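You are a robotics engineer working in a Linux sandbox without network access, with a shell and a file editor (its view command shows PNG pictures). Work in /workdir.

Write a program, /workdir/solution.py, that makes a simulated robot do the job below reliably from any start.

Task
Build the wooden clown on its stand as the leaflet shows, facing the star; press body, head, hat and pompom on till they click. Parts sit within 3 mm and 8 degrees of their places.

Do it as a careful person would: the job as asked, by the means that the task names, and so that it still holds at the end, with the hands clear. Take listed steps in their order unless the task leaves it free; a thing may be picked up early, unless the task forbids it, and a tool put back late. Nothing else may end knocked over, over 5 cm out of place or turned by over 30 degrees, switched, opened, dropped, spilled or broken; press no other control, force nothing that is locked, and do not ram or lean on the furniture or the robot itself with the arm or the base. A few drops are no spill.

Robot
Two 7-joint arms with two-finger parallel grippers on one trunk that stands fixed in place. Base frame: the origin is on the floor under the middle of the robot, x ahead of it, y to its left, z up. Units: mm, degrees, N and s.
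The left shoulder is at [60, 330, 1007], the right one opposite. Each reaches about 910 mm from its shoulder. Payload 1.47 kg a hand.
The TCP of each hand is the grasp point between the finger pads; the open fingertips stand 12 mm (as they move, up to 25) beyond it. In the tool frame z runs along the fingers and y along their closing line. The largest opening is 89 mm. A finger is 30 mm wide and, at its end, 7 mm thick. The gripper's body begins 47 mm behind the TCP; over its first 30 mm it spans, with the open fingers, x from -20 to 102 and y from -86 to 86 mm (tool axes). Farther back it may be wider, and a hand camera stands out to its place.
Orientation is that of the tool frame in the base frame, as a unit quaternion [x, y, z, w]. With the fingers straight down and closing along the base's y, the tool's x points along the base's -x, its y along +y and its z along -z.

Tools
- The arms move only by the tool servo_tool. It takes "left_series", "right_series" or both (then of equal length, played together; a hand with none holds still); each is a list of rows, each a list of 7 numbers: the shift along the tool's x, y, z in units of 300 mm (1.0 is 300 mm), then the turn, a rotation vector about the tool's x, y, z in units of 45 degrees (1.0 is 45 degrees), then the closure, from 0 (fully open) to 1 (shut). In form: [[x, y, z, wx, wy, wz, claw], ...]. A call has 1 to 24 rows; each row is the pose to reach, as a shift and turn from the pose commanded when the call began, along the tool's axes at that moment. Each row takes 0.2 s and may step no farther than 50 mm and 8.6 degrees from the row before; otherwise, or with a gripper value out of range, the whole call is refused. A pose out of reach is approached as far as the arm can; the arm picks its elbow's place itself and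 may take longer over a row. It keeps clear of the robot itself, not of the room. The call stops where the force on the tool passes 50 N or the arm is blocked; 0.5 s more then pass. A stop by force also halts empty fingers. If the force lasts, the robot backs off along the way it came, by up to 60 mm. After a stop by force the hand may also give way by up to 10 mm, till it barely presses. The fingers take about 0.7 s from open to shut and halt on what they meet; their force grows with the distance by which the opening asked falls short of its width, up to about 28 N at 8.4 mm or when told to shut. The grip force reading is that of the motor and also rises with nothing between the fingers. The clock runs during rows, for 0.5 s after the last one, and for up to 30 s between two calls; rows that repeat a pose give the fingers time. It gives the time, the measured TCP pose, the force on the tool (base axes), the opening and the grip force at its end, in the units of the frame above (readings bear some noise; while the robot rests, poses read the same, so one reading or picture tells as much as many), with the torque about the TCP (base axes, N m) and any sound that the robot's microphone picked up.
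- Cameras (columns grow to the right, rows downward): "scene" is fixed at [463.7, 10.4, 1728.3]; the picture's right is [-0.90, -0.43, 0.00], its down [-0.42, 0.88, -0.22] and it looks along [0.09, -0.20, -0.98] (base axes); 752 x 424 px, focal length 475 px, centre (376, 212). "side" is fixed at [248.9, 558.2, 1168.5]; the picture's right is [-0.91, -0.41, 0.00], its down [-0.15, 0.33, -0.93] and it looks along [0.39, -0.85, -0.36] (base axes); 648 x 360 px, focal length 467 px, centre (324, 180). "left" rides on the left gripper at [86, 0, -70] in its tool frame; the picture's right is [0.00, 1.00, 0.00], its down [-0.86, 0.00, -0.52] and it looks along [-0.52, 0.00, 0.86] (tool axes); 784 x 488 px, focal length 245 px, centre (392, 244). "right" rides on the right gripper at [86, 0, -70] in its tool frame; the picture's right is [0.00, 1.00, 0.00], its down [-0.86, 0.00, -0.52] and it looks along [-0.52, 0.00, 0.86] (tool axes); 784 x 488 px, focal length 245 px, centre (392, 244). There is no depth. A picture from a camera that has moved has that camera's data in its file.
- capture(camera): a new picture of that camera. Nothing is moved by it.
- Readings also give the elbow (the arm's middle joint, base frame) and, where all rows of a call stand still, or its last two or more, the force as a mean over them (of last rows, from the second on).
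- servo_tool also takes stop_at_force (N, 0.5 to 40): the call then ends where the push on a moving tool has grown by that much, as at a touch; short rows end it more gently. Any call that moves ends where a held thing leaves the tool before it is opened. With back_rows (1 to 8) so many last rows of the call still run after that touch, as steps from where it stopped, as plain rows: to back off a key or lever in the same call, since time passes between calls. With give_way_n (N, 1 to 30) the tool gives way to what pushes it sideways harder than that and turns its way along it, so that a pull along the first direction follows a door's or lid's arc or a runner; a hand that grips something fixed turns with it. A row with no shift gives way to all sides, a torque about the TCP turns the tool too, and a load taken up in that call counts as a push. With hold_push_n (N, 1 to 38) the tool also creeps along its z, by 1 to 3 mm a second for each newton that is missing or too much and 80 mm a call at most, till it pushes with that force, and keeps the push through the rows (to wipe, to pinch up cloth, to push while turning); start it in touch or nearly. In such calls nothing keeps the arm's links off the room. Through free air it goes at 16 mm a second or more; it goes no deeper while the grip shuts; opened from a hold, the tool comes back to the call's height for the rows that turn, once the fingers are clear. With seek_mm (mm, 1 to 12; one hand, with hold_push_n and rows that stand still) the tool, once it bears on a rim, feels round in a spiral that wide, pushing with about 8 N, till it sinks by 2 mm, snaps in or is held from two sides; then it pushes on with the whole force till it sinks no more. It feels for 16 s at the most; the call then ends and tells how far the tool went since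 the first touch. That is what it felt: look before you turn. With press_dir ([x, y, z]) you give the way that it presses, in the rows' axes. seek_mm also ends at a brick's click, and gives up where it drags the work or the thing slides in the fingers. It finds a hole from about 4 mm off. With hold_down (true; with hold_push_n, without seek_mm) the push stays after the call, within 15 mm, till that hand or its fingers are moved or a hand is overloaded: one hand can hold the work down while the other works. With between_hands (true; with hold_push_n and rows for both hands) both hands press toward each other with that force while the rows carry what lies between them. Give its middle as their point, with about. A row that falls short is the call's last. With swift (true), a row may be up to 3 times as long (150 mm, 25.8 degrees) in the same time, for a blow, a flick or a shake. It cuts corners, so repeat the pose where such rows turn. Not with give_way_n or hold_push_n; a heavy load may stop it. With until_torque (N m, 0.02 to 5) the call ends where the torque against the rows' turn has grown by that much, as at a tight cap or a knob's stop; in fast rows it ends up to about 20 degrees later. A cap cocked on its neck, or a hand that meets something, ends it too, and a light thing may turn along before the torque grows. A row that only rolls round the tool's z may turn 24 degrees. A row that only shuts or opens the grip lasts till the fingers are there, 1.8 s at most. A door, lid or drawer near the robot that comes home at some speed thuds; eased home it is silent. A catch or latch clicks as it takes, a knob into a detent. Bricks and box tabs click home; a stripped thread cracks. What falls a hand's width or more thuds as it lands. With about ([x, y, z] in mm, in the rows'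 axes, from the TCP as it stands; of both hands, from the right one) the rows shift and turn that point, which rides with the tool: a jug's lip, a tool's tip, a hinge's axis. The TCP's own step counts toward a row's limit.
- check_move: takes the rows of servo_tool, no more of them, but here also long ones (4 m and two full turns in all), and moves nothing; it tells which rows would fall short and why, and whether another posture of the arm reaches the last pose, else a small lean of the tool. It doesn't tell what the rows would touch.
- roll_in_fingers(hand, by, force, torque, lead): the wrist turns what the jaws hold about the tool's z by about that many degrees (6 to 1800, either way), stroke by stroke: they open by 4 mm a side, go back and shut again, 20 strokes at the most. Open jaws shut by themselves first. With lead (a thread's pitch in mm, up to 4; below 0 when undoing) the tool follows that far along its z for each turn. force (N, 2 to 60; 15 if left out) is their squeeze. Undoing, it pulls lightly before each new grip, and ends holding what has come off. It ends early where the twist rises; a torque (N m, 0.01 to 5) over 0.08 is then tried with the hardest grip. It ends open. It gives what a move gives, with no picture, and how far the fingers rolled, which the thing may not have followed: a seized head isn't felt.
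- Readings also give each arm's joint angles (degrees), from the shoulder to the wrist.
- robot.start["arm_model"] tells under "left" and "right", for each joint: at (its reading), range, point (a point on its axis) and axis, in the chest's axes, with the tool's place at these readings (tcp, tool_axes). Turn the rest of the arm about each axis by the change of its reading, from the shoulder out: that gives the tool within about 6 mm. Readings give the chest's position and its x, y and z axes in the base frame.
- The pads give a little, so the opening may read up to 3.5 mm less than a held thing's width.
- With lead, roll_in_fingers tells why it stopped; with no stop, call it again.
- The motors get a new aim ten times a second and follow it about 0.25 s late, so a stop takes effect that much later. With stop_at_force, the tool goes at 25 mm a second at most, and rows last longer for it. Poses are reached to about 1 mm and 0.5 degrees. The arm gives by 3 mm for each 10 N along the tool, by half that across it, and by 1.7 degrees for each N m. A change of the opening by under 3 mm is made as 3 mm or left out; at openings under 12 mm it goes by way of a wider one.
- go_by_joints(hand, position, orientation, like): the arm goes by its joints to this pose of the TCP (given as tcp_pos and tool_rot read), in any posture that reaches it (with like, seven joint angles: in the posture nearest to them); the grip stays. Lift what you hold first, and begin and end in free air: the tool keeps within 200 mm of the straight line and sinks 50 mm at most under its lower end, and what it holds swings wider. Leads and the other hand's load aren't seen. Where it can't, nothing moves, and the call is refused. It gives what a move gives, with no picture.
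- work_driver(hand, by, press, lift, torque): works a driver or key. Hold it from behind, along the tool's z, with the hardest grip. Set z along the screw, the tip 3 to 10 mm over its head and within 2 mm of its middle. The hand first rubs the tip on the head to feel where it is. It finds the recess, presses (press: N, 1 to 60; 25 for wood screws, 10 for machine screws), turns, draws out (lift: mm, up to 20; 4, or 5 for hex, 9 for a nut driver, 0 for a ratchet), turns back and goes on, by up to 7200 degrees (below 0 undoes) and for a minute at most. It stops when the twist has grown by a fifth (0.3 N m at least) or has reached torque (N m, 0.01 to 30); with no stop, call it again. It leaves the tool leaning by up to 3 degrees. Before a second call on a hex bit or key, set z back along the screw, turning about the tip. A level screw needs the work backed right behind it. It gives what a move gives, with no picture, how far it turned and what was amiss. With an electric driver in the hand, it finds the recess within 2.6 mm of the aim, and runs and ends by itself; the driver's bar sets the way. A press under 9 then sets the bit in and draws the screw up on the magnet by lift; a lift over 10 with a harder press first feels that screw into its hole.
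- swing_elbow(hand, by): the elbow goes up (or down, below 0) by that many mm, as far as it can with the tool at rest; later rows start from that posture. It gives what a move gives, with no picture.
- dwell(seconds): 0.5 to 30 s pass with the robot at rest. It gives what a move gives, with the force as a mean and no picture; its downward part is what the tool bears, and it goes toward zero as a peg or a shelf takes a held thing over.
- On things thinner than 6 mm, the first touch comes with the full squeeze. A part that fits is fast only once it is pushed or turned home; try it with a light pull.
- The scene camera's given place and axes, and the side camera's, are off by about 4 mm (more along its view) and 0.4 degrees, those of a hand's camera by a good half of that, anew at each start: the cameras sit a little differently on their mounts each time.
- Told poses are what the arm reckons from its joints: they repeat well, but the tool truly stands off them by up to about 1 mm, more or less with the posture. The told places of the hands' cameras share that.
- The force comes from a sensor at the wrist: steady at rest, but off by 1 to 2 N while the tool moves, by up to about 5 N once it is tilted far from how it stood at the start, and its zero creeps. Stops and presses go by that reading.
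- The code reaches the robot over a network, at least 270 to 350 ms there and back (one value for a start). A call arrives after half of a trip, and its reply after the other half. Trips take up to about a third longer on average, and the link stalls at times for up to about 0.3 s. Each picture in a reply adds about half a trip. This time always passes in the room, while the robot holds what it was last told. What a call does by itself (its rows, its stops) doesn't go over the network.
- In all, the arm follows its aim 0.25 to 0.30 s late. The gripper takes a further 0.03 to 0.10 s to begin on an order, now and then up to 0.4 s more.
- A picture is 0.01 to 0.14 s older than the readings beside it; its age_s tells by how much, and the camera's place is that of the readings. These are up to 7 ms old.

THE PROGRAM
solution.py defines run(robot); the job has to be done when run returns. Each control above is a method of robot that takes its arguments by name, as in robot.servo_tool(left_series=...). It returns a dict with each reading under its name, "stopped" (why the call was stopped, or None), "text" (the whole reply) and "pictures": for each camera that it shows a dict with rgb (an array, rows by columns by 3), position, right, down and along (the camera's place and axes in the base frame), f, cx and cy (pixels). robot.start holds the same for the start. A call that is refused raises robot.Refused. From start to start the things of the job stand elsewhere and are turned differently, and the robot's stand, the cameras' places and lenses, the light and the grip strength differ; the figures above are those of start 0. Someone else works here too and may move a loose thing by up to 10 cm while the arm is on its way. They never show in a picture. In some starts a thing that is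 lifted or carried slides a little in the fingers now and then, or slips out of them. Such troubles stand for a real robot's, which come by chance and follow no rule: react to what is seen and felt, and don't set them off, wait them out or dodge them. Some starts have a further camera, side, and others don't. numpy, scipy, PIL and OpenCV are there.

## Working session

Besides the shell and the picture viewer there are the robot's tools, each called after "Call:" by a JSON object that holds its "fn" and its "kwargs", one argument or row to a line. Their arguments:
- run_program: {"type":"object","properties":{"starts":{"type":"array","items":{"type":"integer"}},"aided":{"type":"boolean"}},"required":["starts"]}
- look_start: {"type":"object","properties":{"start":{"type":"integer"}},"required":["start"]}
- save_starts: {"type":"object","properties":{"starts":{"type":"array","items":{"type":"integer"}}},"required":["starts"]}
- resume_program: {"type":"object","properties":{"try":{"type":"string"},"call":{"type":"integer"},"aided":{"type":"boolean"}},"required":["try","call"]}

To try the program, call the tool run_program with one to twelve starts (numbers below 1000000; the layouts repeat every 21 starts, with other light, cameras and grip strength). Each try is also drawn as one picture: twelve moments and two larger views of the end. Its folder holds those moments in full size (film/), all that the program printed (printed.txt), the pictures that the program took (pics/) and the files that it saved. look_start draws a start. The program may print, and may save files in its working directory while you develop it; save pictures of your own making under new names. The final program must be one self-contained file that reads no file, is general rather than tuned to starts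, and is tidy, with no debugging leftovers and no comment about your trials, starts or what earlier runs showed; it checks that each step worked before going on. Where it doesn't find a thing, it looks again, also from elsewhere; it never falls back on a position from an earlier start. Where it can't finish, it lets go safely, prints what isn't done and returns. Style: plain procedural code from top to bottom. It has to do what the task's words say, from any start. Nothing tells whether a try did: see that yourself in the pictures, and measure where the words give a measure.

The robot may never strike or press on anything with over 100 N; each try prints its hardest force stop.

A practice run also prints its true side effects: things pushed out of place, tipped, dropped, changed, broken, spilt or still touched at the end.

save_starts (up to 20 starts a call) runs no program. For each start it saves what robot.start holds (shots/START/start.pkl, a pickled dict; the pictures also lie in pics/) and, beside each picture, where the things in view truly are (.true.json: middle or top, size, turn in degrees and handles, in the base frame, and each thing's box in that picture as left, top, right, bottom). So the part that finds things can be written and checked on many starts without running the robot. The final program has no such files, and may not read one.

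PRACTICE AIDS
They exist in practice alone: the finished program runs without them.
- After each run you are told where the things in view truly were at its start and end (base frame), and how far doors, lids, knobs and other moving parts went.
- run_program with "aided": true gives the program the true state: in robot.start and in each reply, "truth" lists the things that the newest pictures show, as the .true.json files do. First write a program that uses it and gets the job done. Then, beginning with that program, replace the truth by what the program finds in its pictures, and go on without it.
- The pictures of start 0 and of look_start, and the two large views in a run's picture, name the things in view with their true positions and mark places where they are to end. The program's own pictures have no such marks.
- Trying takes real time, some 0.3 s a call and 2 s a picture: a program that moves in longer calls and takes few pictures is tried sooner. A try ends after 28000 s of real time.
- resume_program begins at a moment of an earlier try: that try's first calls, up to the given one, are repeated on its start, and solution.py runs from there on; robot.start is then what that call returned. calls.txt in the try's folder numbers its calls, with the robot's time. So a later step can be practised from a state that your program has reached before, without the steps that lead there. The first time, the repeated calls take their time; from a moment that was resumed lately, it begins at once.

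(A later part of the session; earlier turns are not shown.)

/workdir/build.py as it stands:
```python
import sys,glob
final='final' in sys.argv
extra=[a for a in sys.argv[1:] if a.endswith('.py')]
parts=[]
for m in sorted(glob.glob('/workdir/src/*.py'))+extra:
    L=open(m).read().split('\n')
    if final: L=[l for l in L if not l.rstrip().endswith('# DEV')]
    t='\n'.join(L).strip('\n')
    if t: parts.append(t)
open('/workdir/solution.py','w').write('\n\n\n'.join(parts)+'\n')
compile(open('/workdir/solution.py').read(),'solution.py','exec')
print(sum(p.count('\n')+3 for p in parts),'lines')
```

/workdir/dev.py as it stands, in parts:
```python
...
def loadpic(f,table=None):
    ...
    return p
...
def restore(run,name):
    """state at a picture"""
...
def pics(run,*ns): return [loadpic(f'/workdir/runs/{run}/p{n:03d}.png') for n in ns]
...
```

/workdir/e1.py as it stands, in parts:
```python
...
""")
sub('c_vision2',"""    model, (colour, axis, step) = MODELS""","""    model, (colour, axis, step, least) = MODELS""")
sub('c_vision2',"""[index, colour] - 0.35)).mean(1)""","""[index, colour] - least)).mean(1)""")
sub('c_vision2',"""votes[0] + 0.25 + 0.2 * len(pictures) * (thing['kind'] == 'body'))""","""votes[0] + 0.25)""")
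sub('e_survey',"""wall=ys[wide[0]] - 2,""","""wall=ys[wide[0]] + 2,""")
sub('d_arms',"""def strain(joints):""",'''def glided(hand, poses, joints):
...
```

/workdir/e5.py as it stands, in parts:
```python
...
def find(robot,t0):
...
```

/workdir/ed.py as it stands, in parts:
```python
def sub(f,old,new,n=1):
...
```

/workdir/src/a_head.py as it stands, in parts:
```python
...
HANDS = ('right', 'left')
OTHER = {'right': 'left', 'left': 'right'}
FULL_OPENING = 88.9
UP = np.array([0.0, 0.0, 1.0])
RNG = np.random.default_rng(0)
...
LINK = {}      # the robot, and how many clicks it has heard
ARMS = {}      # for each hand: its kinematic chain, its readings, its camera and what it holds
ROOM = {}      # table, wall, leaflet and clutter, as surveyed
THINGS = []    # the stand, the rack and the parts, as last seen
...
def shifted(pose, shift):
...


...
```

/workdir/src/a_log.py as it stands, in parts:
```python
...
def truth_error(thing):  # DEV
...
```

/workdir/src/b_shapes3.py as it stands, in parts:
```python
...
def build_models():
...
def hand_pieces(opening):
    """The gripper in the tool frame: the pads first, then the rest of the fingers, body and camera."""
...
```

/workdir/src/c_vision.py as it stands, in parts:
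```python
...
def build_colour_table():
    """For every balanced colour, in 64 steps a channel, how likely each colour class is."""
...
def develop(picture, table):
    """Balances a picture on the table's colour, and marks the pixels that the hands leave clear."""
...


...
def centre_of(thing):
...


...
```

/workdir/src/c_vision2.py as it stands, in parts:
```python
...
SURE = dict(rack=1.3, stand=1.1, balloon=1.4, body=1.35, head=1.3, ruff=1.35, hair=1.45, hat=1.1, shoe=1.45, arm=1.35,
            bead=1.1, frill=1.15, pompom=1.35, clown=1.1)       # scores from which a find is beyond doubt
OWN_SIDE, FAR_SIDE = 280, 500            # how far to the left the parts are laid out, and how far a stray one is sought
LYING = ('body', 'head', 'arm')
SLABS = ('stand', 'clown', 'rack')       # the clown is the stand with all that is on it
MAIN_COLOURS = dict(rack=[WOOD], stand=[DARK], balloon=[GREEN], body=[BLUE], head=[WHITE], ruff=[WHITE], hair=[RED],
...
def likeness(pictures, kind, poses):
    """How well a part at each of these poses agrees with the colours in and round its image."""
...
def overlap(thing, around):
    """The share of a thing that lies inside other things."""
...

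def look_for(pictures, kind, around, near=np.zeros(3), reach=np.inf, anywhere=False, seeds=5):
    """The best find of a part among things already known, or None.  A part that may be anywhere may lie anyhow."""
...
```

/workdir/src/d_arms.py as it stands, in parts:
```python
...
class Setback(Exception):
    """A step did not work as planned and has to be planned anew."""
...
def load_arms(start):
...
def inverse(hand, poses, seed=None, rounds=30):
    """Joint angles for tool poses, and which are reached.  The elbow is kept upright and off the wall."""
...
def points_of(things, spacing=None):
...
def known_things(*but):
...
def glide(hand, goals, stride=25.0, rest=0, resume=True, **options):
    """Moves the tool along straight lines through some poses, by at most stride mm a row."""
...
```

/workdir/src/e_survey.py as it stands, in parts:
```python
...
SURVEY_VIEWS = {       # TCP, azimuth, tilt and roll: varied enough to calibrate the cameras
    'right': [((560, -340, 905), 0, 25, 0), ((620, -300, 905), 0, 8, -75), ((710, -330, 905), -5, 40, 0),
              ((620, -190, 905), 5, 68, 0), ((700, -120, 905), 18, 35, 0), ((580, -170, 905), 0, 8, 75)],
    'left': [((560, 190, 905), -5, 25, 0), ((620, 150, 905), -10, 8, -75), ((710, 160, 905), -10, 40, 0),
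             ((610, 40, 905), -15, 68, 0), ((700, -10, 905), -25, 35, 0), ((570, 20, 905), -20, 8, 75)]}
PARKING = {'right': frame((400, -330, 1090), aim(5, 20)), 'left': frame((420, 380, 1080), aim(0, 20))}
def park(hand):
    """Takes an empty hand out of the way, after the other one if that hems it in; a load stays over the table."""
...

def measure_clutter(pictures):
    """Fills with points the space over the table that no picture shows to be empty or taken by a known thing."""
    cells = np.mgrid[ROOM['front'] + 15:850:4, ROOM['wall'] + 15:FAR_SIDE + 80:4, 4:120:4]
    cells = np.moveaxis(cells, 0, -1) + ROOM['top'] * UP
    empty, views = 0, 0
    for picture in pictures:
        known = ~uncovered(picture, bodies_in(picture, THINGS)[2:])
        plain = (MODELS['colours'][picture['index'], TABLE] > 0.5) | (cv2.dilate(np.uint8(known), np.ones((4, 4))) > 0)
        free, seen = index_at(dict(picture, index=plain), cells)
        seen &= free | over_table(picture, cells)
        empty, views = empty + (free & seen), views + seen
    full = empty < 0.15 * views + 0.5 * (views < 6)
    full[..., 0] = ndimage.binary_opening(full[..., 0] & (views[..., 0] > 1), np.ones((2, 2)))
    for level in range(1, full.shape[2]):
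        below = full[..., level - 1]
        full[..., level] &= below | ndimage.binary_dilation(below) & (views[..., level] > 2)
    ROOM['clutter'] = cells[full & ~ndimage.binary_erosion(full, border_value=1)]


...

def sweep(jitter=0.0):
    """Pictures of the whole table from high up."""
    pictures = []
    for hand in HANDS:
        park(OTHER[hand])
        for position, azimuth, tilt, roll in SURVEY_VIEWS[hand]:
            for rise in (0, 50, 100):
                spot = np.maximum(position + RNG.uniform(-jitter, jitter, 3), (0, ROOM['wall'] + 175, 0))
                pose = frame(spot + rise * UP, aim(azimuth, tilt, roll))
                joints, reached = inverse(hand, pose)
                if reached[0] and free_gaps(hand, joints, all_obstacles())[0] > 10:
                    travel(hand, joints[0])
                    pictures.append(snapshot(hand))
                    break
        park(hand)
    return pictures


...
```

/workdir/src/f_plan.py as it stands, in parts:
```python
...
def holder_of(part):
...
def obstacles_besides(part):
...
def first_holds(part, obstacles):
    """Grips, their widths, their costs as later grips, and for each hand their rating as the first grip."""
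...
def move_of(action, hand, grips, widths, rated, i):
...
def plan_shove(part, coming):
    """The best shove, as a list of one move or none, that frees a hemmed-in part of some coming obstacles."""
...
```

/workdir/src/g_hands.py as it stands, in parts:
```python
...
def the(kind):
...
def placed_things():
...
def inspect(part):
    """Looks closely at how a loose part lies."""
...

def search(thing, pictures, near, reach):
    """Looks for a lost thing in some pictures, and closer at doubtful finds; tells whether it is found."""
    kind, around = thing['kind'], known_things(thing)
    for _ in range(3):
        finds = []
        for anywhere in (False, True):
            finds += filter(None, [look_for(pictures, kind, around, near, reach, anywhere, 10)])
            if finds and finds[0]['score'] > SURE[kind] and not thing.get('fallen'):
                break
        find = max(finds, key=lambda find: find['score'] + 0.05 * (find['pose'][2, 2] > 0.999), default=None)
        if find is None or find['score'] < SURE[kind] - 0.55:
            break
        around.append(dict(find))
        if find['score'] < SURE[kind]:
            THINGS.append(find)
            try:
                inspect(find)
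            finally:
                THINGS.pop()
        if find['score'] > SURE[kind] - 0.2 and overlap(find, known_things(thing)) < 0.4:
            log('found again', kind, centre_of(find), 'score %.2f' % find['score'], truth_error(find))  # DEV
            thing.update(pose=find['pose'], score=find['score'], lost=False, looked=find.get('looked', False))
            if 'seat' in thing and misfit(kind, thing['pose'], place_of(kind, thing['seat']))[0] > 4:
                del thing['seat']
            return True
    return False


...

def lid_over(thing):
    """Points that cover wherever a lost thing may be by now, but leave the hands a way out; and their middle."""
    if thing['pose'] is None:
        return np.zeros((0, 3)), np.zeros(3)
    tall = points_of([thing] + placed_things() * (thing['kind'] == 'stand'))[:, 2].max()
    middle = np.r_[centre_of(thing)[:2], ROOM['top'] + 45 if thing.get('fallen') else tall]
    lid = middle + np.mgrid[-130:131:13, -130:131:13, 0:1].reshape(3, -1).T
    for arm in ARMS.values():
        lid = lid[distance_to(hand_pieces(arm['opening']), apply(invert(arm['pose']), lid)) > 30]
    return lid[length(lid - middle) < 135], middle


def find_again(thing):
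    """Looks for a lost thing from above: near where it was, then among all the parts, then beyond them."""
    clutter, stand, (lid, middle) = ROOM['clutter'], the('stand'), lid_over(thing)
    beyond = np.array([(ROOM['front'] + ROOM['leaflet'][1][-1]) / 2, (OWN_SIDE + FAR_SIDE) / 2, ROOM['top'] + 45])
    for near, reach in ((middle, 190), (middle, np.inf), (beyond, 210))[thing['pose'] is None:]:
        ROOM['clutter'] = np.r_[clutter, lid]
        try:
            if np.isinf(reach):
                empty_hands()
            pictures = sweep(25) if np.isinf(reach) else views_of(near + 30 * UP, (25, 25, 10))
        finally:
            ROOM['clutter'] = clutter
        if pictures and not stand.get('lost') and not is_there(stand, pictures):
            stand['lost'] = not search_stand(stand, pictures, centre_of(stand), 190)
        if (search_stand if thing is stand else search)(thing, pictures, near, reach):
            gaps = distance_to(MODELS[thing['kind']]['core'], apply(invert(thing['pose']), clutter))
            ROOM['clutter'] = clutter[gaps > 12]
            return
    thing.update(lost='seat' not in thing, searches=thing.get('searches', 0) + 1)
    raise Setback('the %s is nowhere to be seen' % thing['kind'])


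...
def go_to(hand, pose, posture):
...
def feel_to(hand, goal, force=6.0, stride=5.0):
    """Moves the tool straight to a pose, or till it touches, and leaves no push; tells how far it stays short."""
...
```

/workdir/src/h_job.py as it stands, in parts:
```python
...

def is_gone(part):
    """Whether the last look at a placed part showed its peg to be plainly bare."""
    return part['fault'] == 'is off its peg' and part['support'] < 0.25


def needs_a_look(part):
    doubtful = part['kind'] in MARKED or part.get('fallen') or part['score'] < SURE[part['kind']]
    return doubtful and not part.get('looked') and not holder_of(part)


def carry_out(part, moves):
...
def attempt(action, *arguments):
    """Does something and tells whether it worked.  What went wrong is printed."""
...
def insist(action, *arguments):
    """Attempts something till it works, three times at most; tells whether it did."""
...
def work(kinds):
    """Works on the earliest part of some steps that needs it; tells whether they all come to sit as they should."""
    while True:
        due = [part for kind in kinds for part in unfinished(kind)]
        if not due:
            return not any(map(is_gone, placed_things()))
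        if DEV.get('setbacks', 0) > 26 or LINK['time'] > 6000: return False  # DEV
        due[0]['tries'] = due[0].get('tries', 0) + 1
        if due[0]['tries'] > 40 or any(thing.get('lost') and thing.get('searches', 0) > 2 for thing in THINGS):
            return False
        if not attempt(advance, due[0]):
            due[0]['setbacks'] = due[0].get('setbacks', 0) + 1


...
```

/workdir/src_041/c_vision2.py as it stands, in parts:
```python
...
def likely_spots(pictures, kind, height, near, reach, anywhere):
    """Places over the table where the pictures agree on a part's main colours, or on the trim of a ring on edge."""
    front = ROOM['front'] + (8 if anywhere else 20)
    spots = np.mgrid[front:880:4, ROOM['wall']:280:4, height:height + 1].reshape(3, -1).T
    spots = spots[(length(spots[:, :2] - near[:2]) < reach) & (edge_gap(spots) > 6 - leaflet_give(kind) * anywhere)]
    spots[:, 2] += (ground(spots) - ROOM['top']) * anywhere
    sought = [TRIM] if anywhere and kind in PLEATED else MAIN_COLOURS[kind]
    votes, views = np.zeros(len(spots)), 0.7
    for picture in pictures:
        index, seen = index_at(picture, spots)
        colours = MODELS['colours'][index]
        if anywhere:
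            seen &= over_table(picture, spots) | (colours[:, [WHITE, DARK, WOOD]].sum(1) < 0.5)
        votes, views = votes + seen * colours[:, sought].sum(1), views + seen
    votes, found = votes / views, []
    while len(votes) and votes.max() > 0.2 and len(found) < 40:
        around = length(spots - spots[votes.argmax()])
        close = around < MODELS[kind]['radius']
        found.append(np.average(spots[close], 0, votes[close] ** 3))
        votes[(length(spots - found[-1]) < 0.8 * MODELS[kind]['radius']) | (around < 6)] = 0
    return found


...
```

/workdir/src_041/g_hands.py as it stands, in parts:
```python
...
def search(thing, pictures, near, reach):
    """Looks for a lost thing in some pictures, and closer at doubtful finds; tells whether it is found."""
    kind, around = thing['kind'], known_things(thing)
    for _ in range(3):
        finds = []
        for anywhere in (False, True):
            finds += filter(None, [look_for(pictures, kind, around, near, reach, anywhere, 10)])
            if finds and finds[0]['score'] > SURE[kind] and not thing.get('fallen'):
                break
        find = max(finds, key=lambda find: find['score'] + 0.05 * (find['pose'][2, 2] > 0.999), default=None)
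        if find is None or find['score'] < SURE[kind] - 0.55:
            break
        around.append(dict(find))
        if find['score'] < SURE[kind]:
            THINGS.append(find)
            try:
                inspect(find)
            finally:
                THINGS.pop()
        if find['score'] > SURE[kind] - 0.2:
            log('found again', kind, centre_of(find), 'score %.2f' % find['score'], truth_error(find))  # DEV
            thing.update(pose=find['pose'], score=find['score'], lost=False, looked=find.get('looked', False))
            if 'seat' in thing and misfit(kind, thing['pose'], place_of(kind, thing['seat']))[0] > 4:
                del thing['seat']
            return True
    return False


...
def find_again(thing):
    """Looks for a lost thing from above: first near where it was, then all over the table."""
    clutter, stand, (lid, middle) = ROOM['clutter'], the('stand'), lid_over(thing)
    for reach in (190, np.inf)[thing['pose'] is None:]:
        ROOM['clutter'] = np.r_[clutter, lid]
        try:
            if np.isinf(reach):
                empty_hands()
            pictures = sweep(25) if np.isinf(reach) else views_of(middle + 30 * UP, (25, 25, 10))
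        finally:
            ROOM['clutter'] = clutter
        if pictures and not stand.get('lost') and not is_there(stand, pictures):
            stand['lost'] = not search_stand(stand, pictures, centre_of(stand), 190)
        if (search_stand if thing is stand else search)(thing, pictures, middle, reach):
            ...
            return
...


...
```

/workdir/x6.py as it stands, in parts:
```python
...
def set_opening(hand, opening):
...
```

```bash
cd /workdir && cat > t2.py <<'EOF'
from dev import *
import io
run='045_start203'
s=restore(run,'p013')
ps=pics(run,*range(1,13))
for p in ps: 
    p['pose']=p['told']@ARMS[p['hand']]['mount']; develop(p,ARMS[p['hand']]['table'])
EOF
sed -i 's/^ps=pics(run,\*range(1,13))/ps=[loadpic(f"runs\/{run}\/p{n:03d}.png",table=np.array([90.,120,140])) for n in range(1,13)]/' t2.py && cat >> t2.py <<'EOF'
measure_clutter(ps); c=ROOM['clutter']
def inside(f):
    P=points_of([f],4); tree=KDTree(c[:,:2])
    return np.mean([any(c[i,2]>=p[2]-2 for i in idx) for p,idx in zip(P,tree.query_ball_point(P[:,:2],2.9))])
ps=pics(run,*range(30,42))
beyond = np.array([(ROOM['front'] + ROOM['leaflet'][1][-1]) / 2, (OWN_SIDE + FAR_SIDE) / 2, ROOM['top'] + 45])
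DEV['out']=io.StringIO()
for kind in ('shoe','frill','ruff','pompom'):
    for anywhere in (False,True):
        f=look_for(ps,kind,known_things(),beyond,210,anywhere,10)
        print(kind,anywhere,None if f is None else (centre_of(f).round(),round(f['score'],2),'sure',SURE[kind], 'inside',inside(f)))
im=np.full((480*2,500*2,3),255,np.uint8); cc=c[np.argsort(c[:,2])]
for p in cc: 
    h=int(min(255,(p[2]-740)*2.2)); cv2.circle(im,(int((600-p[1])*2),int((920-p[0])*2)),4,(h,120,255-h),-1)
cv2.circle(im,((600-362)*2,(920-709)*2),30,(0,0,0),2)
Image.fromarray(im).save('/tmp/a.png')
EOF
./py t2.py
```

```text
shoe False (array([712., 367., 746.]), np.float64(1.28), 'sure', 1.45, 'inside', np.float64(0.8607594936708861))
shoe True (array([709., 364., 754.]), np.float64(1.73), 'sure', 1.45, 'inside', np.float64(0.7215909090909091))
frill False (array([650., 337., 744.]), np.float64(0.75), 'sure', 1.15, 'inside', np.float64(0.865979381443299))
frill True (array([643., 446., 751.]), np.float64(1.16), 'sure', 1.15, 'inside', np.float64(0.008695652173913044))
ruff False (array([749., 332., 744.]), np.float64(0.5), 'sure', 1.35, 'inside', np.float64(0.9620991253644315))
ruff True (array([642., 446., 768.]), np.float64(1.04), 'sure', 1.35, 'inside', np.float64(0.027989821882951654))
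pompom False (array([654., 344., 747.]), np.float64(1.15), 'sure', 1.35, 'inside', np.float64(0.9538461538461539))
pompom True (array([654., 341., 750.]), np.float64(1.46), 'sure', 1.35, 'inside', np.float64(0.9565217391304348))
```

View /tmp/a.png

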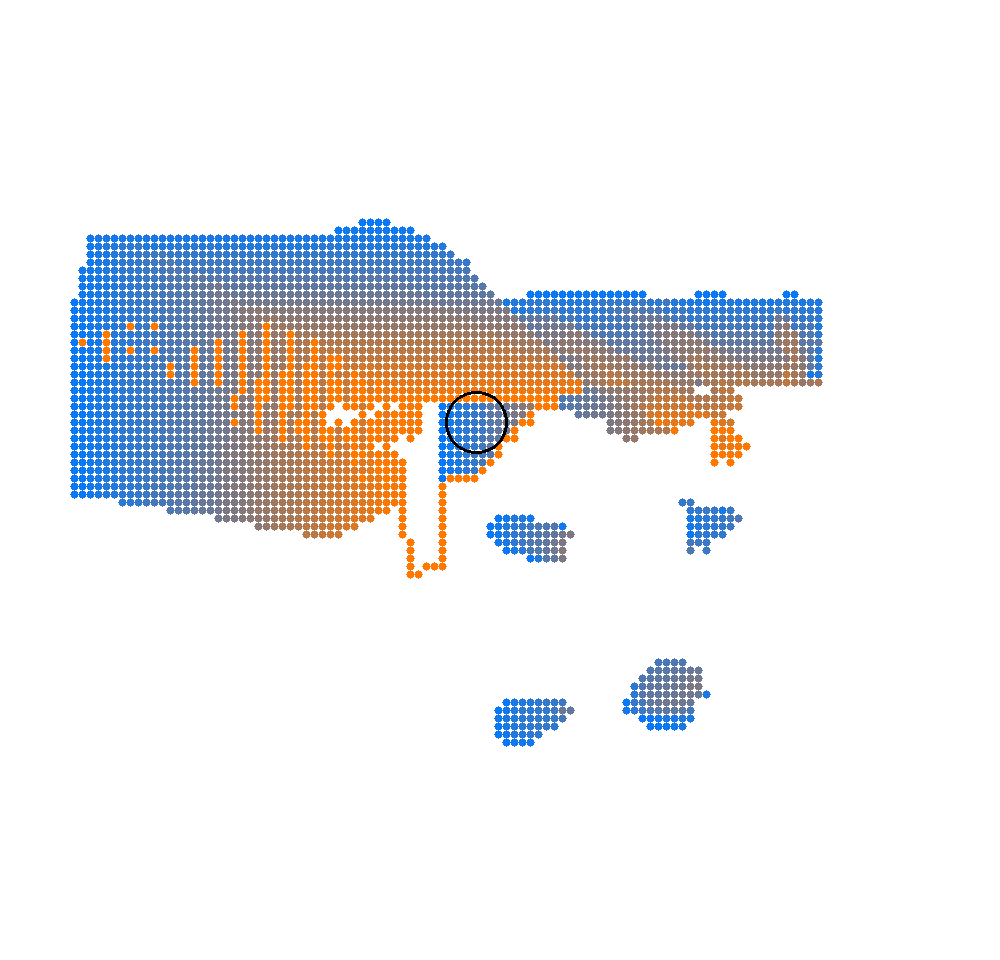

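```bash
cd /workdir && cp src_041/*.py src/ && cat > e.py <<'EOF'
from ed import *
sub('c_vision2', """    front = ROOM['front'] + (8 if anywhere else 20)
    spots = np.mgrid[front:880:4, ROOM['wall']:280:4, height:height + 1].reshape(3, -1).T
""", """    front, left = ROOM['front'] + (8 if anywhere else 20), FAR_SIDE if near[1] > OWN_SIDE else OWN_SIDE
    spots = np.mgrid[front:880:4, ROOM['wall']:left:4, height:height + 1].reshape(3, -1).T
""")
sub('c_vision2', """LYING = ('body', 'head', 'arm')
""", """OWN_SIDE, FAR_SIDE = 280, 520            # how far to the left the parts are laid out, and how far a stray one is sought
LYING = ('body', 'head', 'arm')
""")
sub('e_survey', '''def measure_clutter(pictures):
    """Fills with points the space over the table that no picture shows to be empty or taken by a known thing."""
    cells = np.moveaxis(np.mgrid[ROOM['front'] + 15:850:4, ROOM['wall'] + 15:400:4, 4:120:4], 0, -1) + ROOM['top'] * UP
''', '''def clutter_in(pictures, right, left):
    """Points round the space over a stretch of table that no picture shows to be empty or taken by a known thing."""
    cells = np.moveaxis(np.mgrid[ROOM['front'] + 15:850:4, right:left:4, 4:120:4], 0, -1) + ROOM['top'] * UP
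''')
sub('e_survey', """    ROOM['clutter'] = cells[full & ~ndimage.binary_erosion(full, border_value=1)]
""", """    return cells[full & ~ndimage.binary_erosion(full, border_value=1)]
""")
sub('e_survey', """    measure_clutter(pictures)
""", """    ROOM.update(clutter=clutter_in(pictures, ROOM['wall'] + 15, OWN_SIDE + 120), survey=pictures)
""")
sub('e_survey', '''def sweep(jitter=0.0):
    """Pictures of the whole table from high up."""
    pictures = []
    for hand in HANDS:
        park(OTHER[hand])
        for position, azimuth, tilt, roll in SURVEY_VIEWS[hand]:
            for rise in (0, 50, 100):
                spot = np.maximum(position + RNG.uniform(-jitter, jitter, 3), (0, ROOM['wall'] + 175, 0))
''', '''def sweep(jitter=0.0, hands=HANDS, shift=(0, 0, 0)):
    """Pictures from high up, of the table where the parts are laid out or of another stretch of it."""
    pictures = []
    for hand in hands:
        park(OTHER[hand])
        for position, azimuth, tilt, roll in SURVEY_VIEWS[hand]:
            for rise in (0, 50, 100):
                spot = np.maximum(position + RNG.uniform(-jitter, jitter, 3) + shift, (0, ROOM['wall'] + 175, 0))
''')
sub('g_hands', '''def search(thing, pictures, near, reach):
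''', '''def is_another(find, known):
    """Whether a find is one of some known things, or lay beyond the parts from the beginning."""
    beyond = centre_of(find)[1] > OWN_SIDE
    return overlap(find, known) > 0.4 or beyond and likeness(ROOM['survey'], find['kind'], find['pose'][None])[0] > 0.2


def search(thing, pictures, near, reach):
''')
sub('g_hands', """        if find['score'] > SURE[kind] - 0.2:
""", """        if find['score'] > SURE[kind] - 0.2 and not is_another(find, known_things(thing)):
""")
sub('g_hands', '''def lid_over(thing):
''', '''def search_beyond(part):
    """Looks for a stray part among the other toys, and maps these round it; tells whether it is found."""
    pictures = [picture for shift in (180, 380) for picture in sweep(10, ['left'], (0, shift, 20))]
    near = np.array([ROOM['front'] + 170, (OWN_SIDE + FAR_SIDE) / 2, 0])
    found = search(part, pictures, near, 220)
    if found:
        kept = ROOM['clutter'][ROOM['clutter'][:, 1] < OWN_SIDE - 40]
        ROOM['clutter'] = np.r_[kept, clutter_in(pictures, OWN_SIDE - 40, FAR_SIDE + 140)]
    return found


def lid_over(thing):
''')
sub('g_hands', '''first near where it was, then all over the table."""''', '''near where it was, then among all the parts, and at last beyond them."""''')
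sub('g_hands', """            return
    thing.update(lost='seat' not in thing, searches=thing.get('searches', 0) + 1)
""", """            return
    if thing.get('searches') and thing.get('fallen') and search_beyond(thing):
        return
    thing.update(lost='seat' not in thing, searches=thing.get('searches', 0) + 1)
""")
sub('h_job', """        if not due:
            return True
""", """        if not due:
            return not any(map(is_gone, placed_things()))
""")
sub('h_job', """def needs_a_look(part):
""", '''def is_gone(part):
    """Whether the last look at a placed part showed its peg to be plainly bare."""
    return part['fault'] == 'is off its peg' and part['support'] < 0.25


def needs_a_look(part):
''')
EOF
./py e.py && cat > t2.py <<'EOF'
from dev import *
import io
run='045_start203'
s=restore(run,'p013')
sv=[loadpic(f"runs/{run}/p{n:03d}.png",table=np.array([90.,120,140])) for n in range(1,13)]
for p in sv: 
    p['pose']=p['told']@ARMS[p['hand']]['mount']; develop(p,ARMS[p['hand']]['table'])
ps=pics(run,*range(30,42))
beyond = np.array([ROOM['front'] + 170, (OWN_SIDE + FAR_SIDE) / 2, 0])
DEV['out']=io.StringIO()
for kind in ('shoe','frill','ruff','pompom','hair','bead','arm','hat'):
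    for anywhere in (False,True):
        f=look_for(ps,kind,known_things(),beyond,220,anywhere,10)
        print(kind,anywhere,None if f is None else (centre_of(f).round(),round(f['score'],2),'sure',SURE[kind], 'now %.2f then %.2f'%(likeness(ps,kind,f['pose'][None])[0],likeness(sv,kind,f['pose'][None])[0])))
EOF
./py t2.py; grep -n "measure_clutter" *.py | cut -d: -f1 | sort -u
```

```text
shoe False (array([712., 367., 746.]), np.float64(1.28), 'sure', 1.45, 'now 0.68 then -0.24')
shoe True (array([709., 364., 754.]), np.float64(1.73), 'sure', 1.45, 'now 0.81 then -0.27')
frill False (array([650., 337., 744.]), np.float64(0.75), 'sure', 1.15, 'now 0.42 then 0.34')
frill True (array([643., 443., 755.]), np.float64(1.1), 'sure', 1.15, 'now 0.35 then 0.39')
ruff False (array([752., 333., 744.]), np.float64(0.51), 'sure', 1.35, 'now 0.26 then 0.26')
ruff True (array([639., 447., 767.]), np.float64(1.19), 'sure', 1.35, 'now 0.33 then 0.24')
pompom False (array([655., 344., 747.]), np.float64(1.16), 'sure', 1.35, 'now 0.56 then 0.41')
pompom True (array([651., 331., 764.]), np.float64(1.49), 'sure', 1.35, 'now 0.75 then 0.55')
hair False (array([706., 371., 744.]), np.float64(0.65), 'sure', 1.45, 'now 0.44 then -0.20')
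hair True (array([708., 354., 766.]), np.float64(0.76), 'sure', 1.45, 'now 0.50 then -0.17')
bead False (array([789., 388., 752.]), np.float64(0.46), 'sure', 1.1, 'now 0.25 then 0.19')
bead True (array([738., 325., 753.]), np.float64(0.53), 'sure', 1.1, 'now 0.38 then 0.38')
arm False (array([649., 509., 752.]), np.float64(0.71), 'sure', 1.35, 'now 0.30 then 0.31')
arm True (array([657., 447., 751.]), np.float64(0.67), 'sure', 1.35, 'now 0.33 then 0.28')
hat False (array([566., 404., 750.]), np.float64(0.59), 'sure', 1.1, 'now 0.41 then 0.40')
hat True (array([566., 402., 753.]), np.float64(0.64), 'sure', 1.1, 'now 0.41 then 0.40')
e.py
final_037.py
final_042.py
solution.py
```

```bash
cd /workdir && sed -i "s/find\['pose'\]\[None\])\[0\] > 0.2/find['pose'][None])[0] > 0.1/" src/g_hands.py && cat > x7.py <<'EOF'
def run(robot):
    RUN = '/workdir/runs/045_start203/'
    LINK['robot'] = robot
    build_models()
    build_colour_table()
    load_arms(dict(pickle.load(open('/workdir/shots/14/start.pkl', 'rb')), **robot.start))
    s = pickle.load(open(RUN + 'p025.pkl', 'rb'))
    ROOM.update(s['room'])
    THINGS[:] = [dict(t) for t in s['things']]
    for h in HANDS:
        ARMS[h].update(mount=s['arms'][h]['mount'], table=s['arms'][h]['table'], parked=inverse(h, PARKING[h])[0][0], width=23)
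        ARMS[h]['claw'] = 1 - ARMS[h]['opening'] / FULL_OPENING
    pictures = []
    for n in range(1, 13):
        p = pickle.load(open(RUN + 'p%03d.pkl' % n, 'rb'))
        q = dict(raw=np.array(Image.open(RUN + 'p%03d.png' % n).convert('RGB')), told=p['told'], pose=p['told'] @ ARMS[p['hand']]['mount'], f=p['f'], centre=p['centre'], hand=p['hand'],
                 hands=[(hand_pieces(p['arms'][h]['opening'])[:10 if h == p['hand'] else None], p['arms'][h]['pose']) for h in HANDS])
        develop(q, ARMS[p['hand']]['table'])
        pictures.append(q)
    now = list(THINGS)
    THINGS[:] = [dict(t) for t in pickle.load(open(RUN + 'p013.pkl', 'rb'))['things']]
    ROOM.update(clutter=clutter_in(pictures, ROOM['wall'] + 15, OWN_SIDE + 120), survey=pictures)
    THINGS[:] = now
    print(attempt(work, ['shoe']))
    for hand in HANDS:
        insist(put_away, hand)
        insist(park, hand)
    print([(t['kind'], t.get('fault'), 'seat' in t) for t in THINGS if t['kind'] == 'shoe'])
EOF
./py build.py x7.py
```

```text
3158 lines
```

Call:
{"fn": "resume_program", "kwargs": {
  "try": "045_start203",
  "call": 126
}}

```text
start 203: the program ran to its end; ended at 335 s after 62 calls; force stops 0; side effects: none; picture: runs/052_start203/film.png
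truly, at the start (base frame, mm): doll stand middle [683.0, -47.0, 777.0], turned -1.0 degrees; clown shoe middle [800.0, -13.0, 747.0], turned 53.0 degrees; ankle frill middle [566.0, 57.0, 744.0], turned 85.0 degrees; striped leg bead middle [542.0, 210.0, 752.0], turned -62.0 degrees; clown arm middle [582.0, 113.0, 757.0], turned 100.0 degrees; clown shoe middle [520.0, 74.0, 747.0], turned -171.0 degrees; ankle frill middle [562.0, -62.0, 744.0], turned -31.0 degrees; striped leg bead middle [569.0, 3.0, 752.0], turned 166.0 degrees; clown arm middle [663.0, 160.0, 752.0], turned -10.0 degrees; neck ruff middle [750.0, -272.0, 744.0], turned 125.0 degrees; yarn hair ring middle [733.0, -183.0, 744.0], turned 23.0 degrees; wooden balloon middle [725.0, 117.0, 801.0], turned -90.0 degrees; clown body middle [615.0, -153.0, 759.0], turned 114.0 degrees; clown head middle [812.0, 101.0, 756.0], turned 47.0 degrees; clown hat middle [692.0, -346.0, 756.0], turned 130.0 degrees; pompom middle [826.0, -118.0, 748.0], turned 77.0 degrees
truly, at the end (base frame, mm): doll stand middle [683.0, -47.0, 777.0], turned -1.0 degrees; clown shoe middle [668.0, -57.0, 761.0], turned -1.0 degrees; ankle frill middle [566.0, 57.0, 744.0], turned 85.0 degrees; striped leg bead middle [542.0, 210.0, 752.0], turned -62.0 degrees; clown arm middle [582.0, 113.0, 757.0], turned 100.0 degrees; clown shoe middle [698.0, -57.0, 761.0], turned -2.0 degrees; ankle frill middle [562.0, -62.0, 744.0], turned -31.0 degrees; striped leg bead middle [569.0, 3.0, 752.0], turned 166.0 degrees; clown arm middle [663.0, 160.0, 752.0], turned -10.0 degrees; neck ruff middle [750.0, -272.0, 744.0], turned 125.0 degrees; yarn hair ring middle [733.0, -183.0, 744.0], turned 23.0 degrees; wooden balloon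 middle [725.0, 117.0, 801.0], turned -90.0 degrees; clown body middle [615.0, -153.0, 759.0], turned 114.0 degrees; clown head middle [812.0, 101.0, 756.0], turned 47.0 degrees; clown hat middle [692.0, -346.0, 756.0], turned 130.0 degrees; pompom middle [826.0, -118.0, 748.0], turned 77.0 degrees
True
[('shoe', None, True), ('shoe', None, True)]
```

```bash
cd /workdir && cat > x7.py <<'EOF'
def run(robot):
    LINK['robot'] = robot
    build_models()
    build_colour_table()
    load_arms(robot.start)
    insist(survey, robot.start)
    n = int(abs(robot.start['right_joint angles'][0] * 10 + robot.start['left_joint angles'][3] * 10))
    kind = ('shoe', 'bead', 'frill')[n % 3]
    part = max([t for t in known_things() if t['kind'] == kind], key=lambda t: centre_of(t)[1])
    def stage():
        for thing in THINGS:
            if thing.get('lost'):
                find_again(thing)
        if not holder_of(part):
            grips, widths, slight, picks = first_holds(part, obstacles_besides(part))
            steep = (picks['left'][1] @ grips)[:, 2, 2] < -0.7
            carry_out(part, [move_of('pick', 'left', grips, widths, picks['left'], (picks['left'][0] + 50 * ~steep).argmin())])
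        arm = ARMS['left']
        spot = np.array([(690, 340, 775), (615, 380, 775), (700, 440, 795), (620, 320, 775)][n // 3 % 4], float)
        tool = shifted(arm['pose'], spot - centre_of(part))
        go_to('left', shifted(tool, 110 * UP), arm['joints'])
        feel_to('left', tool, 3, 8)
        arm['load'] = None
        set_opening('left', arm['width'] + 8)
        glide('left', [shifted(arm['pose'], 110 * UP)], 15)
        print('staged', kind, spot)
    insist(stage)
    part.update(pose=shifted(part['pose'], centre_of(the('stand')) + (-70, 0, 0) - centre_of(part)), lost=True, fallen=True, looked=False)
    log('== now recover')
    for i in range(14):
        if holder_of(part) or part.get('searches', 0) > 2:
            break
        def step():
            for thing in THINGS:
                if thing.get('lost'):
                    return find_again(thing)
            if needs_a_look(part):
                return inspect(part)
            grips, widths, slight, picks = first_holds(part, obstacles_besides(part))
            hand = min(HANDS, key=lambda hand: picks[hand][0].min())
            log('== pick cost', picks[hand][0].min(), truth_error(part), centre_of(part))
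            if np.isfinite(picks[hand][0].min()) and part.get('misses', 0) < 4:
                moves = [move_of('pick', hand, grips, widths, picks[hand], picks[hand][0].argmin())]
            else:
                moves = plan_shove(part, obstacles_besides(part))
            if not moves:
                raise Setback('no hand gets at it')
            carry_out(part, moves)
        if not attempt(step):
            part['setbacks'] = part.get('setbacks', 0) + 1
    print('held by', holder_of(part))
    pickle.dump(ROOM['clutter'], open('clutter.pkl', 'wb'))
    for hand in HANDS:
        insist(put_away, hand)
        insist(park, hand)
EOF
./py build.py x7.py
```

```text
3185 lines
```

Call:
{"fn": "run_program", "kwargs": {
  "starts": [203,194,182,184],
  "aided": true
}}

```text
start 203: the program ran to its end; ended at 178 s after 87 calls; force stops 0; side effects: none; picture: runs/053_start203/film.png
truly, at the start (base frame, mm): doll stand middle [683.0, -47.0, 777.0], turned -1.0 degrees; clown shoe middle [800.0, -13.0, 747.0], turned 53.0 degrees; ankle frill middle [566.0, 57.0, 744.0], turned 85.0 degrees; striped leg bead middle [542.0, 210.0, 752.0], turned -62.0 degrees; clown arm middle [582.0, 113.0, 757.0], turned 100.0 degrees; clown shoe middle [520.0, 74.0, 747.0], turned -171.0 degrees; ankle frill middle [562.0, -62.0, 744.0], turned -31.0 degrees; striped leg bead middle [569.0, 3.0, 752.0], turned 166.0 degrees; clown arm middle [663.0, 160.0, 752.0], turned -10.0 degrees; neck ruff middle [750.0, -272.0, 744.0], turned 125.0 degrees; yarn hair ring middle [733.0, -183.0, 744.0], turned 23.0 degrees; wooden balloon middle [725.0, 117.0, 801.0], turned -90.0 degrees; clown body middle [615.0, -153.0, 759.0], turned 114.0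 degrees; clown head middle [812.0, 101.0, 756.0], turned 47.0 degrees; clown hat middle [692.0, -346.0, 756.0], turned 130.0 degrees; pompom middle [826.0, -118.0, 748.0], turned 77.0 degrees
truly, at the end (base frame, mm): doll stand middle [683.0, -47.0, 777.0], turned -1.0 degrees; clown shoe middle [800.0, -13.0, 747.0], turned 53.0 degrees; ankle frill middle [651.0, -243.0, 744.0], turned -162.0 degrees; striped leg bead middle [542.0, 210.0, 752.0], turned -62.0 degrees; clown arm middle [582.0, 113.0, 757.0], turned 100.0 degrees; clown shoe middle [520.0, 74.0, 747.0], turned -171.0 degrees; ankle frill middle [562.0, -62.0, 744.0], turned -31.0 degrees; striped leg bead middle [569.0, 3.0, 752.0], turned 166.0 degrees; clown arm middle [663.0, 160.0, 752.0], turned -10.0 degrees; neck ruff middle [750.0, -272.0, 744.0], turned 125.0 degrees; yarn hair ring middle [733.0, -183.0, 744.0], turned 23.0 degrees; wooden balloon middle [725.0, 117.0, 801.0], turned -90.0 degrees; clown body middle [615.0, -153.0, 759.0], turned 114.0 degrees; clown head middle [812.0, 101.0, 756.0], turned 47.0 degrees; clown hat middle [692.0, -346.0, 756.0], turned 130.0 degrees; pompom middle [826.0, -118.0, 748.0], turned 77.0 degrees
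the left arm does not reach
the left arm does not reach
the left arm does not reach
held by left

start 194: the program ran to its end; ended at 476 s after 249 calls; force stops 0; side effects: none; picture: runs/053_start194/film.png
truly, at the start (base frame, mm): doll stand middle [669.0, -18.0, 777.0], turned -80.0 degrees; clown shoe middle [545.0, -324.0, 747.0], turned 89.0 degrees; ankle frill middle [781.0, -59.0, 744.0], turned -60.0 degrees; striped leg bead middle [673.0, 180.0, 752.0], turned -120.0 degrees; clown arm middle [569.0, 57.0, 750.0], turned 125.0 degrees; clown shoe middle [797.0, -199.0, 747.0], turned 175.0 degrees; ankle frill middle [743.0, -185.0, 744.0], turned 81.0 degrees; striped leg bead middle [576.0, 176.0, 752.0], turned 77.0 degrees; clown arm middle [774.0, 105.0, 745.0], turned 171.0 degrees; neck ruff middle [613.0, -143.0, 744.0], turned 21.0 degrees; yarn hair ring middle [566.0, -216.0, 744.0], turned -176.0 degrees; wooden balloon middle [725.0, 117.0, 801.0], turned -90.0 degrees; clown body middle [643.0, -296.0, 759.0], turned -94.0 degrees; clown head middle [750.0, -292.0, 756.0], turned -152.0 degrees; clown hat middle [765.0, -110.0, 756.0], turned -74.0 degrees; pompom middle [588.0, 53.0, 748.0], turned 108.0 degrees
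truly, at the end (base frame, mm): doll stand middle [669.0, -18.0, 777.0], turned -80.0 degrees; clown shoe middle [545.0, -324.0, 747.0], turned 89.0 degrees; ankle frill middle [624.0, 326.0, 744.0], turned -60.0 degrees; striped leg bead middle [673.0, 180.0, 752.0], turned -120.0 degrees; clown arm middle [569.0, 57.0, 750.0], turned 125.0 degrees; clown shoe middle [797.0, -199.0, 747.0], turned 175.0 degrees; ankle frill middle [743.0, -185.0, 744.0], turned 81.0 degrees; striped leg bead middle [576.0, 176.0, 752.0], turned 77.0 degrees; clown arm middle [774.0, 105.0, 745.0], turned 171.0 degrees; neck ruff middle [589.0, -131.0, 744.0], turned 33.0 degrees; yarn hair ring middle [566.0, -216.0, 744.0], turned -176.0 degrees; wooden balloon middle [725.0, 117.0, 801.0], turned -90.0 degrees; clown body middle [643.0, -296.0, 759.0], turned -94.0 degrees; clown head middle [750.0, -292.0, 756.0], turned -152.0 degrees; clown hat middle [765.0, -110.0, 756.0], turned -74.0 degrees; pompom middle [588.0, 53.0, 748.0], turned 108.0 degrees
staged frill [620. 320. 775.]
the right hand got no hold of the frill
the frill is not where it was
the frill is not where it was
the right hand got no hold of the frill
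the left hand got no hold of the frill
held by None

start 182: the program ran to its end; ended at 500 s after 273 calls; force stops 0; side effects: none; picture: runs/053_start182/film.png
truly, at the start (base frame, mm): doll stand middle [683.0, -47.0, 777.0], turned -1.0 degrees; clown shoe middle [800.0, -13.0, 747.0], turned 53.0 degrees; ankle frill middle [566.0, 57.0, 744.0], turned 85.0 degrees; striped leg bead middle [542.0, 210.0, 752.0], turned -62.0 degrees; clown arm middle [582.0, 113.0, 757.0], turned 100.0 degrees; clown shoe middle [520.0, 74.0, 747.0], turned -171.0 degrees; ankle frill middle [562.0, -62.0, 744.0], turned -31.0 degrees; striped leg bead middle [569.0, 3.0, 752.0], turned 166.0 degrees; clown arm middle [663.0, 160.0, 752.0], turned -10.0 degrees; neck ruff middle [750.0, -272.0, 744.0], turned 125.0 degrees; yarn hair ring middle [733.0, -183.0, 744.0], turned 23.0 degrees; wooden balloon middle [725.0, 117.0, 801.0], turned -90.0 degrees; clown body middle [615.0, -153.0, 759.0], turned 114.0 degrees; clown head middle [812.0, 101.0, 756.0], turned 47.0 degrees; clown hat middle [692.0, -346.0, 756.0], turned 130.0 degrees; pompom middle [826.0, -118.0, 748.0], turned 77.0 degrees
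truly, at the end (base frame, mm): doll stand middle [683.0, -47.0, 777.0], turned -1.0 degrees; clown shoe middle [800.0, -13.0, 747.0], turned 53.0 degrees; ankle frill middle [614.0, 45.0, 744.0], turned 121.0 degrees; striped leg bead middle [542.0, 210.0, 752.0], turned -62.0 degrees; clown arm middle [582.0, 113.0, 757.0], turned 100.0 degrees; clown shoe middle [520.0, 74.0, 747.0], turned -171.0 degrees; ankle frill middle [562.0, -62.0, 744.0], turned -31.0 degrees; striped leg bead middle [569.0, 3.0, 752.0], turned 166.0 degrees; clown arm middle [663.0, 160.0, 752.0], turned -10.0 degrees; neck ruff middle [750.0, -272.0, 744.0], turned 125.0 degrees; yarn hair ring middle [733.0, -183.0, 744.0], turned 23.0 degrees; wooden balloon middle [725.0, 117.0, 801.0], turned -90.0 degrees; clown body middle [615.0, -153.0, 759.0], turned 114.0 degrees; clown head middle [812.0, 101.0, 756.0], turned 47.0 degrees; clown hat middle [692.0, -346.0, 756.0], turned 130.0 degrees; pompom middle [826.0, -118.0, 748.0], turned 77.0 degrees
staged frill [615. 380. 775.]
the frill is nowhere to be seen
held by left

start 184: the program ran to its end; ended at 499 s after 278 calls; force stops 0; side effects: none; picture: runs/053_start184/film.png
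truly, at the start (base frame, mm): doll stand middle [697.0, -9.0, 777.0], turned -94.0 degrees; clown shoe middle [540.0, 28.0, 747.0], turned -29.0 degrees; ankle frill middle [810.0, 207.0, 744.0], turned -77.0 degrees; striped leg bead middle [551.0, -54.0, 752.0], turned -32.0 degrees; clown arm middle [746.0, -33.0, 751.0], turned -92.0 degrees; clown shoe middle [734.0, -120.0, 747.0], turned -157.0 degrees; ankle frill middle [645.0, -347.0, 744.0], turned 74.0 degrees; striped leg bead middle [563.0, 206.0, 752.0], turned -29.0 degrees; clown arm middle [800.0, -183.0, 748.0], turned -21.0 degrees; neck ruff middle [767.0, -210.0, 744.0], turned 103.0 degrees; yarn hair ring middle [644.0, -246.0, 744.0], turned -81.0 degrees; wooden balloon middle [725.0, 117.0, 801.0], turned -90.0 degrees; clown body middle [758.0, -343.0, 759.0], turned -49.0 degrees; clown head middle [639.0, -107.0, 756.0], turned 50.0 degrees; clown hat middle [540.0, -123.0, 756.0], turned 13.0 degrees; pompom middle [574.0, -305.0, 748.0], turned 149.0 degrees
truly, at the end (base frame, mm): doll stand middle [697.0, -9.0, 777.0], turned -94.0 degrees; clown shoe middle [540.0, 28.0, 747.0], turned -29.0 degrees; ankle frill middle [603.0, 8.0, 744.0], turned 118.0 degrees; striped leg bead middle [551.0, -54.0, 752.0], turned -32.0 degrees; clown arm middle [746.0, -33.0, 751.0], turned -92.0 degrees; clown shoe middle [734.0, -120.0, 747.0], turned -157.0 degrees; ankle frill middle [645.0, -347.0, 744.0], turned 74.0 degrees; striped leg bead middle [563.0, 206.0, 752.0], turned -29.0 degrees; clown arm middle [800.0, -183.0, 748.0], turned -21.0 degrees; neck ruff middle [767.0, -210.0, 744.0], turned 103.0 degrees; yarn hair ring middle [644.0, -246.0, 744.0], turned -81.0 degrees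; wooden balloon middle [725.0, 117.0, 801.0], turned -90.0 degrees; clown body middle [758.0, -343.0, 759.0], turned -49.0 degrees; clown head middle [639.0, -107.0, 756.0], turned 50.0 degrees; clown hat middle [540.0, -123.0, 756.0], turned 13.0 degrees; pompom middle [574.0, -305.0, 748.0], turned 149.0 degrees
staged frill [620. 320. 775.]
the frill is nowhere to be seen
held by left
```

```bash
cd /workdir && cp final_042.py solution.py; ./lg 053_start194 1 | sed -n '/now recover/,$p' | grep -v "route\|spin\|tufts" | cut -c1-190 | head -60; grep "candidate" runs/053_start194/log.txt | awk -F'[][|]' '$2>130 && $2<260' | sort -k1,1 -s | awk '{s=$(NF-2); if (s>0.75) print}' | cut -c1-140 | head -40
```

```text
[163|35] == now recover
[183|37] still there? stand support 0.94 of 333 moved [-0. 0.1 0.1] [ 0. -0. -0.3] <err [ 1.2 0. -0.3] tilt 0/0 yaw -0>
[183|38] found again frill [ 609.8 -117.9 752.1] score 1.19 <err [-133.1 67.1 8.1] tilt 76/0 yaw 0>
[196|40] inspected frill score 1.17 <err [-124.6 55.8 -0. ] tilt 180/0 yaw 0>
[196|41] == pick cost inf <err [-124.6 55.8 -0. ] tilt 180/0 yaw 0> [ 618.5 -129.2 744. ]
[196|48] shove -80.0 25.0 right on top cost 18.5
[196|54] shove -140.0 25.0 right on top cost 18.3
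[196|61] shove -110.0 30.0 right on top cost 17.4
[196|61] == frill shove right tilt 40 width None
[226|61] still there? frill support 0.52 of 12 moved [-0.1 -0.6 -0. ] [-0. 0. -0.2] <err [-124.7 55.2 -0. ] tilt 180/0 yaw 0>
[254|63] still there? stand support 0.91 of 393 moved [-0.3 0.3 0.2] [-0. 0. 0.1] <err [ 0.9 0.3 -0.1] tilt 0/0 yaw -0>
[269|67] inspected frill score 1.01 <err [-129.3 10.3 5.6] tilt 166/0 yaw 0>
[269|67] found again frill [ 613.7 -174.6 749.6] score 1.01 <err [-129.3 10.3 5.6] tilt 166/0 yaw 0>
[269|68] == pick cost 2.0243334731522746 <err [-129.3 10.3 5.6] tilt 166/0 yaw 0> [ 613.7 -174.6 749.6]
[269|68] == frill pick right tilt 44 width 25.8
[281|68] still there? frill support 0.42 of 54 moved [ 1.7 -0.1 0. ] [-0. -0.1 0.3] <err [-127.6 10.2 5.6] tilt 14/0 yaw 0>
[287|68] gripped frill opening 0.0 of 25.8
[290|68] SETBACK the right hand got no hold of the frill
[307|70] inspected frill score 0.98 <err [-150.2 13.9 8.1] tilt 157/0 yaw 0>
[307|71] == pick cost 1.5675452685154903 <err [-150.2 13.9 8.1] tilt 157/0 yaw 0> [ 592.7 -171.2 752.1]
[307|71] == frill pick right tilt 32 width 25.8
[318|71] still there? frill support 0.17 of 60 moved [-1.1 0.2 0. ] [ 0. -0. 0.3] <err [-151.3 14.1 8.1] tilt 23/0 yaw 0>
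[318|71] SETBACK the frill is not where it was
[336|73] still there? stand support 0.88 of 238 moved [0.9 0.4 0.1] [0. 0. 0.2] <err [ 1.7 0.7 -0. ] tilt 0/0 yaw 0>
[351|77] inspected frill score 1.01 <err [-172.4 13.9 6. ] tilt 105/0 yaw 0>
[351|77] found again frill [ 570.7 -171.1 750. ] score 1.01 <err [-172.4 13.9 6. ] tilt 105/0 yaw 0>
[351|78] == pick cost 2.2492278964707113 <err [-172.4 13.9 6. ] tilt 105/0 yaw 0> [ 570.7 -171.1 750. ]
[351|78] == frill pick right tilt 14 width 25.8
[360|78] still there? frill support 0.29 of 60 moved [ 1.6 1.5 -0. ] [-0.3 -0.1 -3.3] <err [-170.8 15.3 6. ] tilt 75/0 yaw 0>
[360|78] SETBACK the frill is not where it was
[377|80] still there? stand support 0.76 of 65 moved [0.5 0.2 0. ] [ 0. 0. -1.6] <err [2.3 1. 0. ] tilt 0/0 yaw -2>
[392|84] inspected frill score 0.98 <err [-146.6 13.9 4.9] tilt 20/0 yaw 0>
[392|84] found again frill [ 596.5 -171.1 748.9] score 0.98 <err [-146.6 13.9 4.9] tilt 20/0 yaw 0>
[392|84] == pick cost 3.392511104654808 <err [-146.6 13.9 4.9] tilt 20/0 yaw 0> [ 596.5 -171.1 748.9]
[392|84] == frill pick right tilt 19 width 25.8
[401|84] still there? frill support 0.41 of 59 moved [ 0.2 -0.5 -0. ] [-0. 0. 0.2] <err [-146.3 13.4 4.9] tilt 20/0 yaw 0>
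[406|84] gripped frill opening 0.0 of 25.8
[410|84] SETBACK the right hand got no hold of the frill
[425|86] inspected frill score 1.12 <err [-153. 28.1 4.8] tilt 155/0 yaw 0>
[425|86] == pick cost 3.4314652366224876 <err [-153. 28.1 4.8] tilt 155/0 yaw 0> [ 590.1 -156.9 748.8]
[425|86] == frill pick left tilt 27 width 25.8
[440|87] still there? frill support 0.42 of 51 moved [ 1.4 -0.2 -0. ] [-0.1 -0.1 -1.1] <err [-151.6 27.8 4.8] tilt 25/0 yaw 0>
[448|87] gripped frill opening 0.0 of 25.8
[451|87] SETBACK the left hand got no hold of the frill
[470|88] inspected frill score 1.08 <err [-165.4 47.3 11.3] tilt 166/0 yaw 0>
[183|38]   candidate frill [ 609.8 -117.9  752.1] tilt 76 score 1.19 support 0.73
[183|38]   candidate frill [589.9 143.3 772.4] tilt 94 score 0.83 support 0.38
[183|38]   candidate frill [591.4 143.5 772. ] tilt 83 score 0.81 support 0.40
[254|63]   candidate frill [ 617.4 -166.   744. ] tilt 0 score 0.76 support 0.43
[254|63]   candidate frill [ 590.6 -174.7  744. ] tilt 0 score 0.78 support 0.32
[254|63]   candidate frill [ 588.5 -174.1  744. ] tilt 0 score 0.81 support 0.31
[254|63]   candidate frill [ 609.  -183.5  744.1] tilt 0 score 0.79 support 0.41
[254|63]   candidate frill [ 608.9 -183.6  744.1] tilt 0 score 0.78 support 0.39
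[254|66]   candidate frill [ 600.5 -157.3  752.2] tilt 32 score 0.83 support 0.41
[254|66]   candidate frill [ 615.6 -161.   758. ] tilt 40 score 0.92 support 0.34
[254|66]   candidate frill [ 590.2 -173.9  751.2] tilt 154 score 0.87 support 0.40
[254|66]   candidate frill [ 589.6 -174.1  750.4] tilt 29 score 0.91 support 0.43
[254|66]   candidate frill [ 608.  -179.6  751.8] tilt 36 score 0.76 support 0.31
[254|66]   candidate frill [ 608.6 -179.   752.2] tilt 30 score 0.82 support 0.35
```

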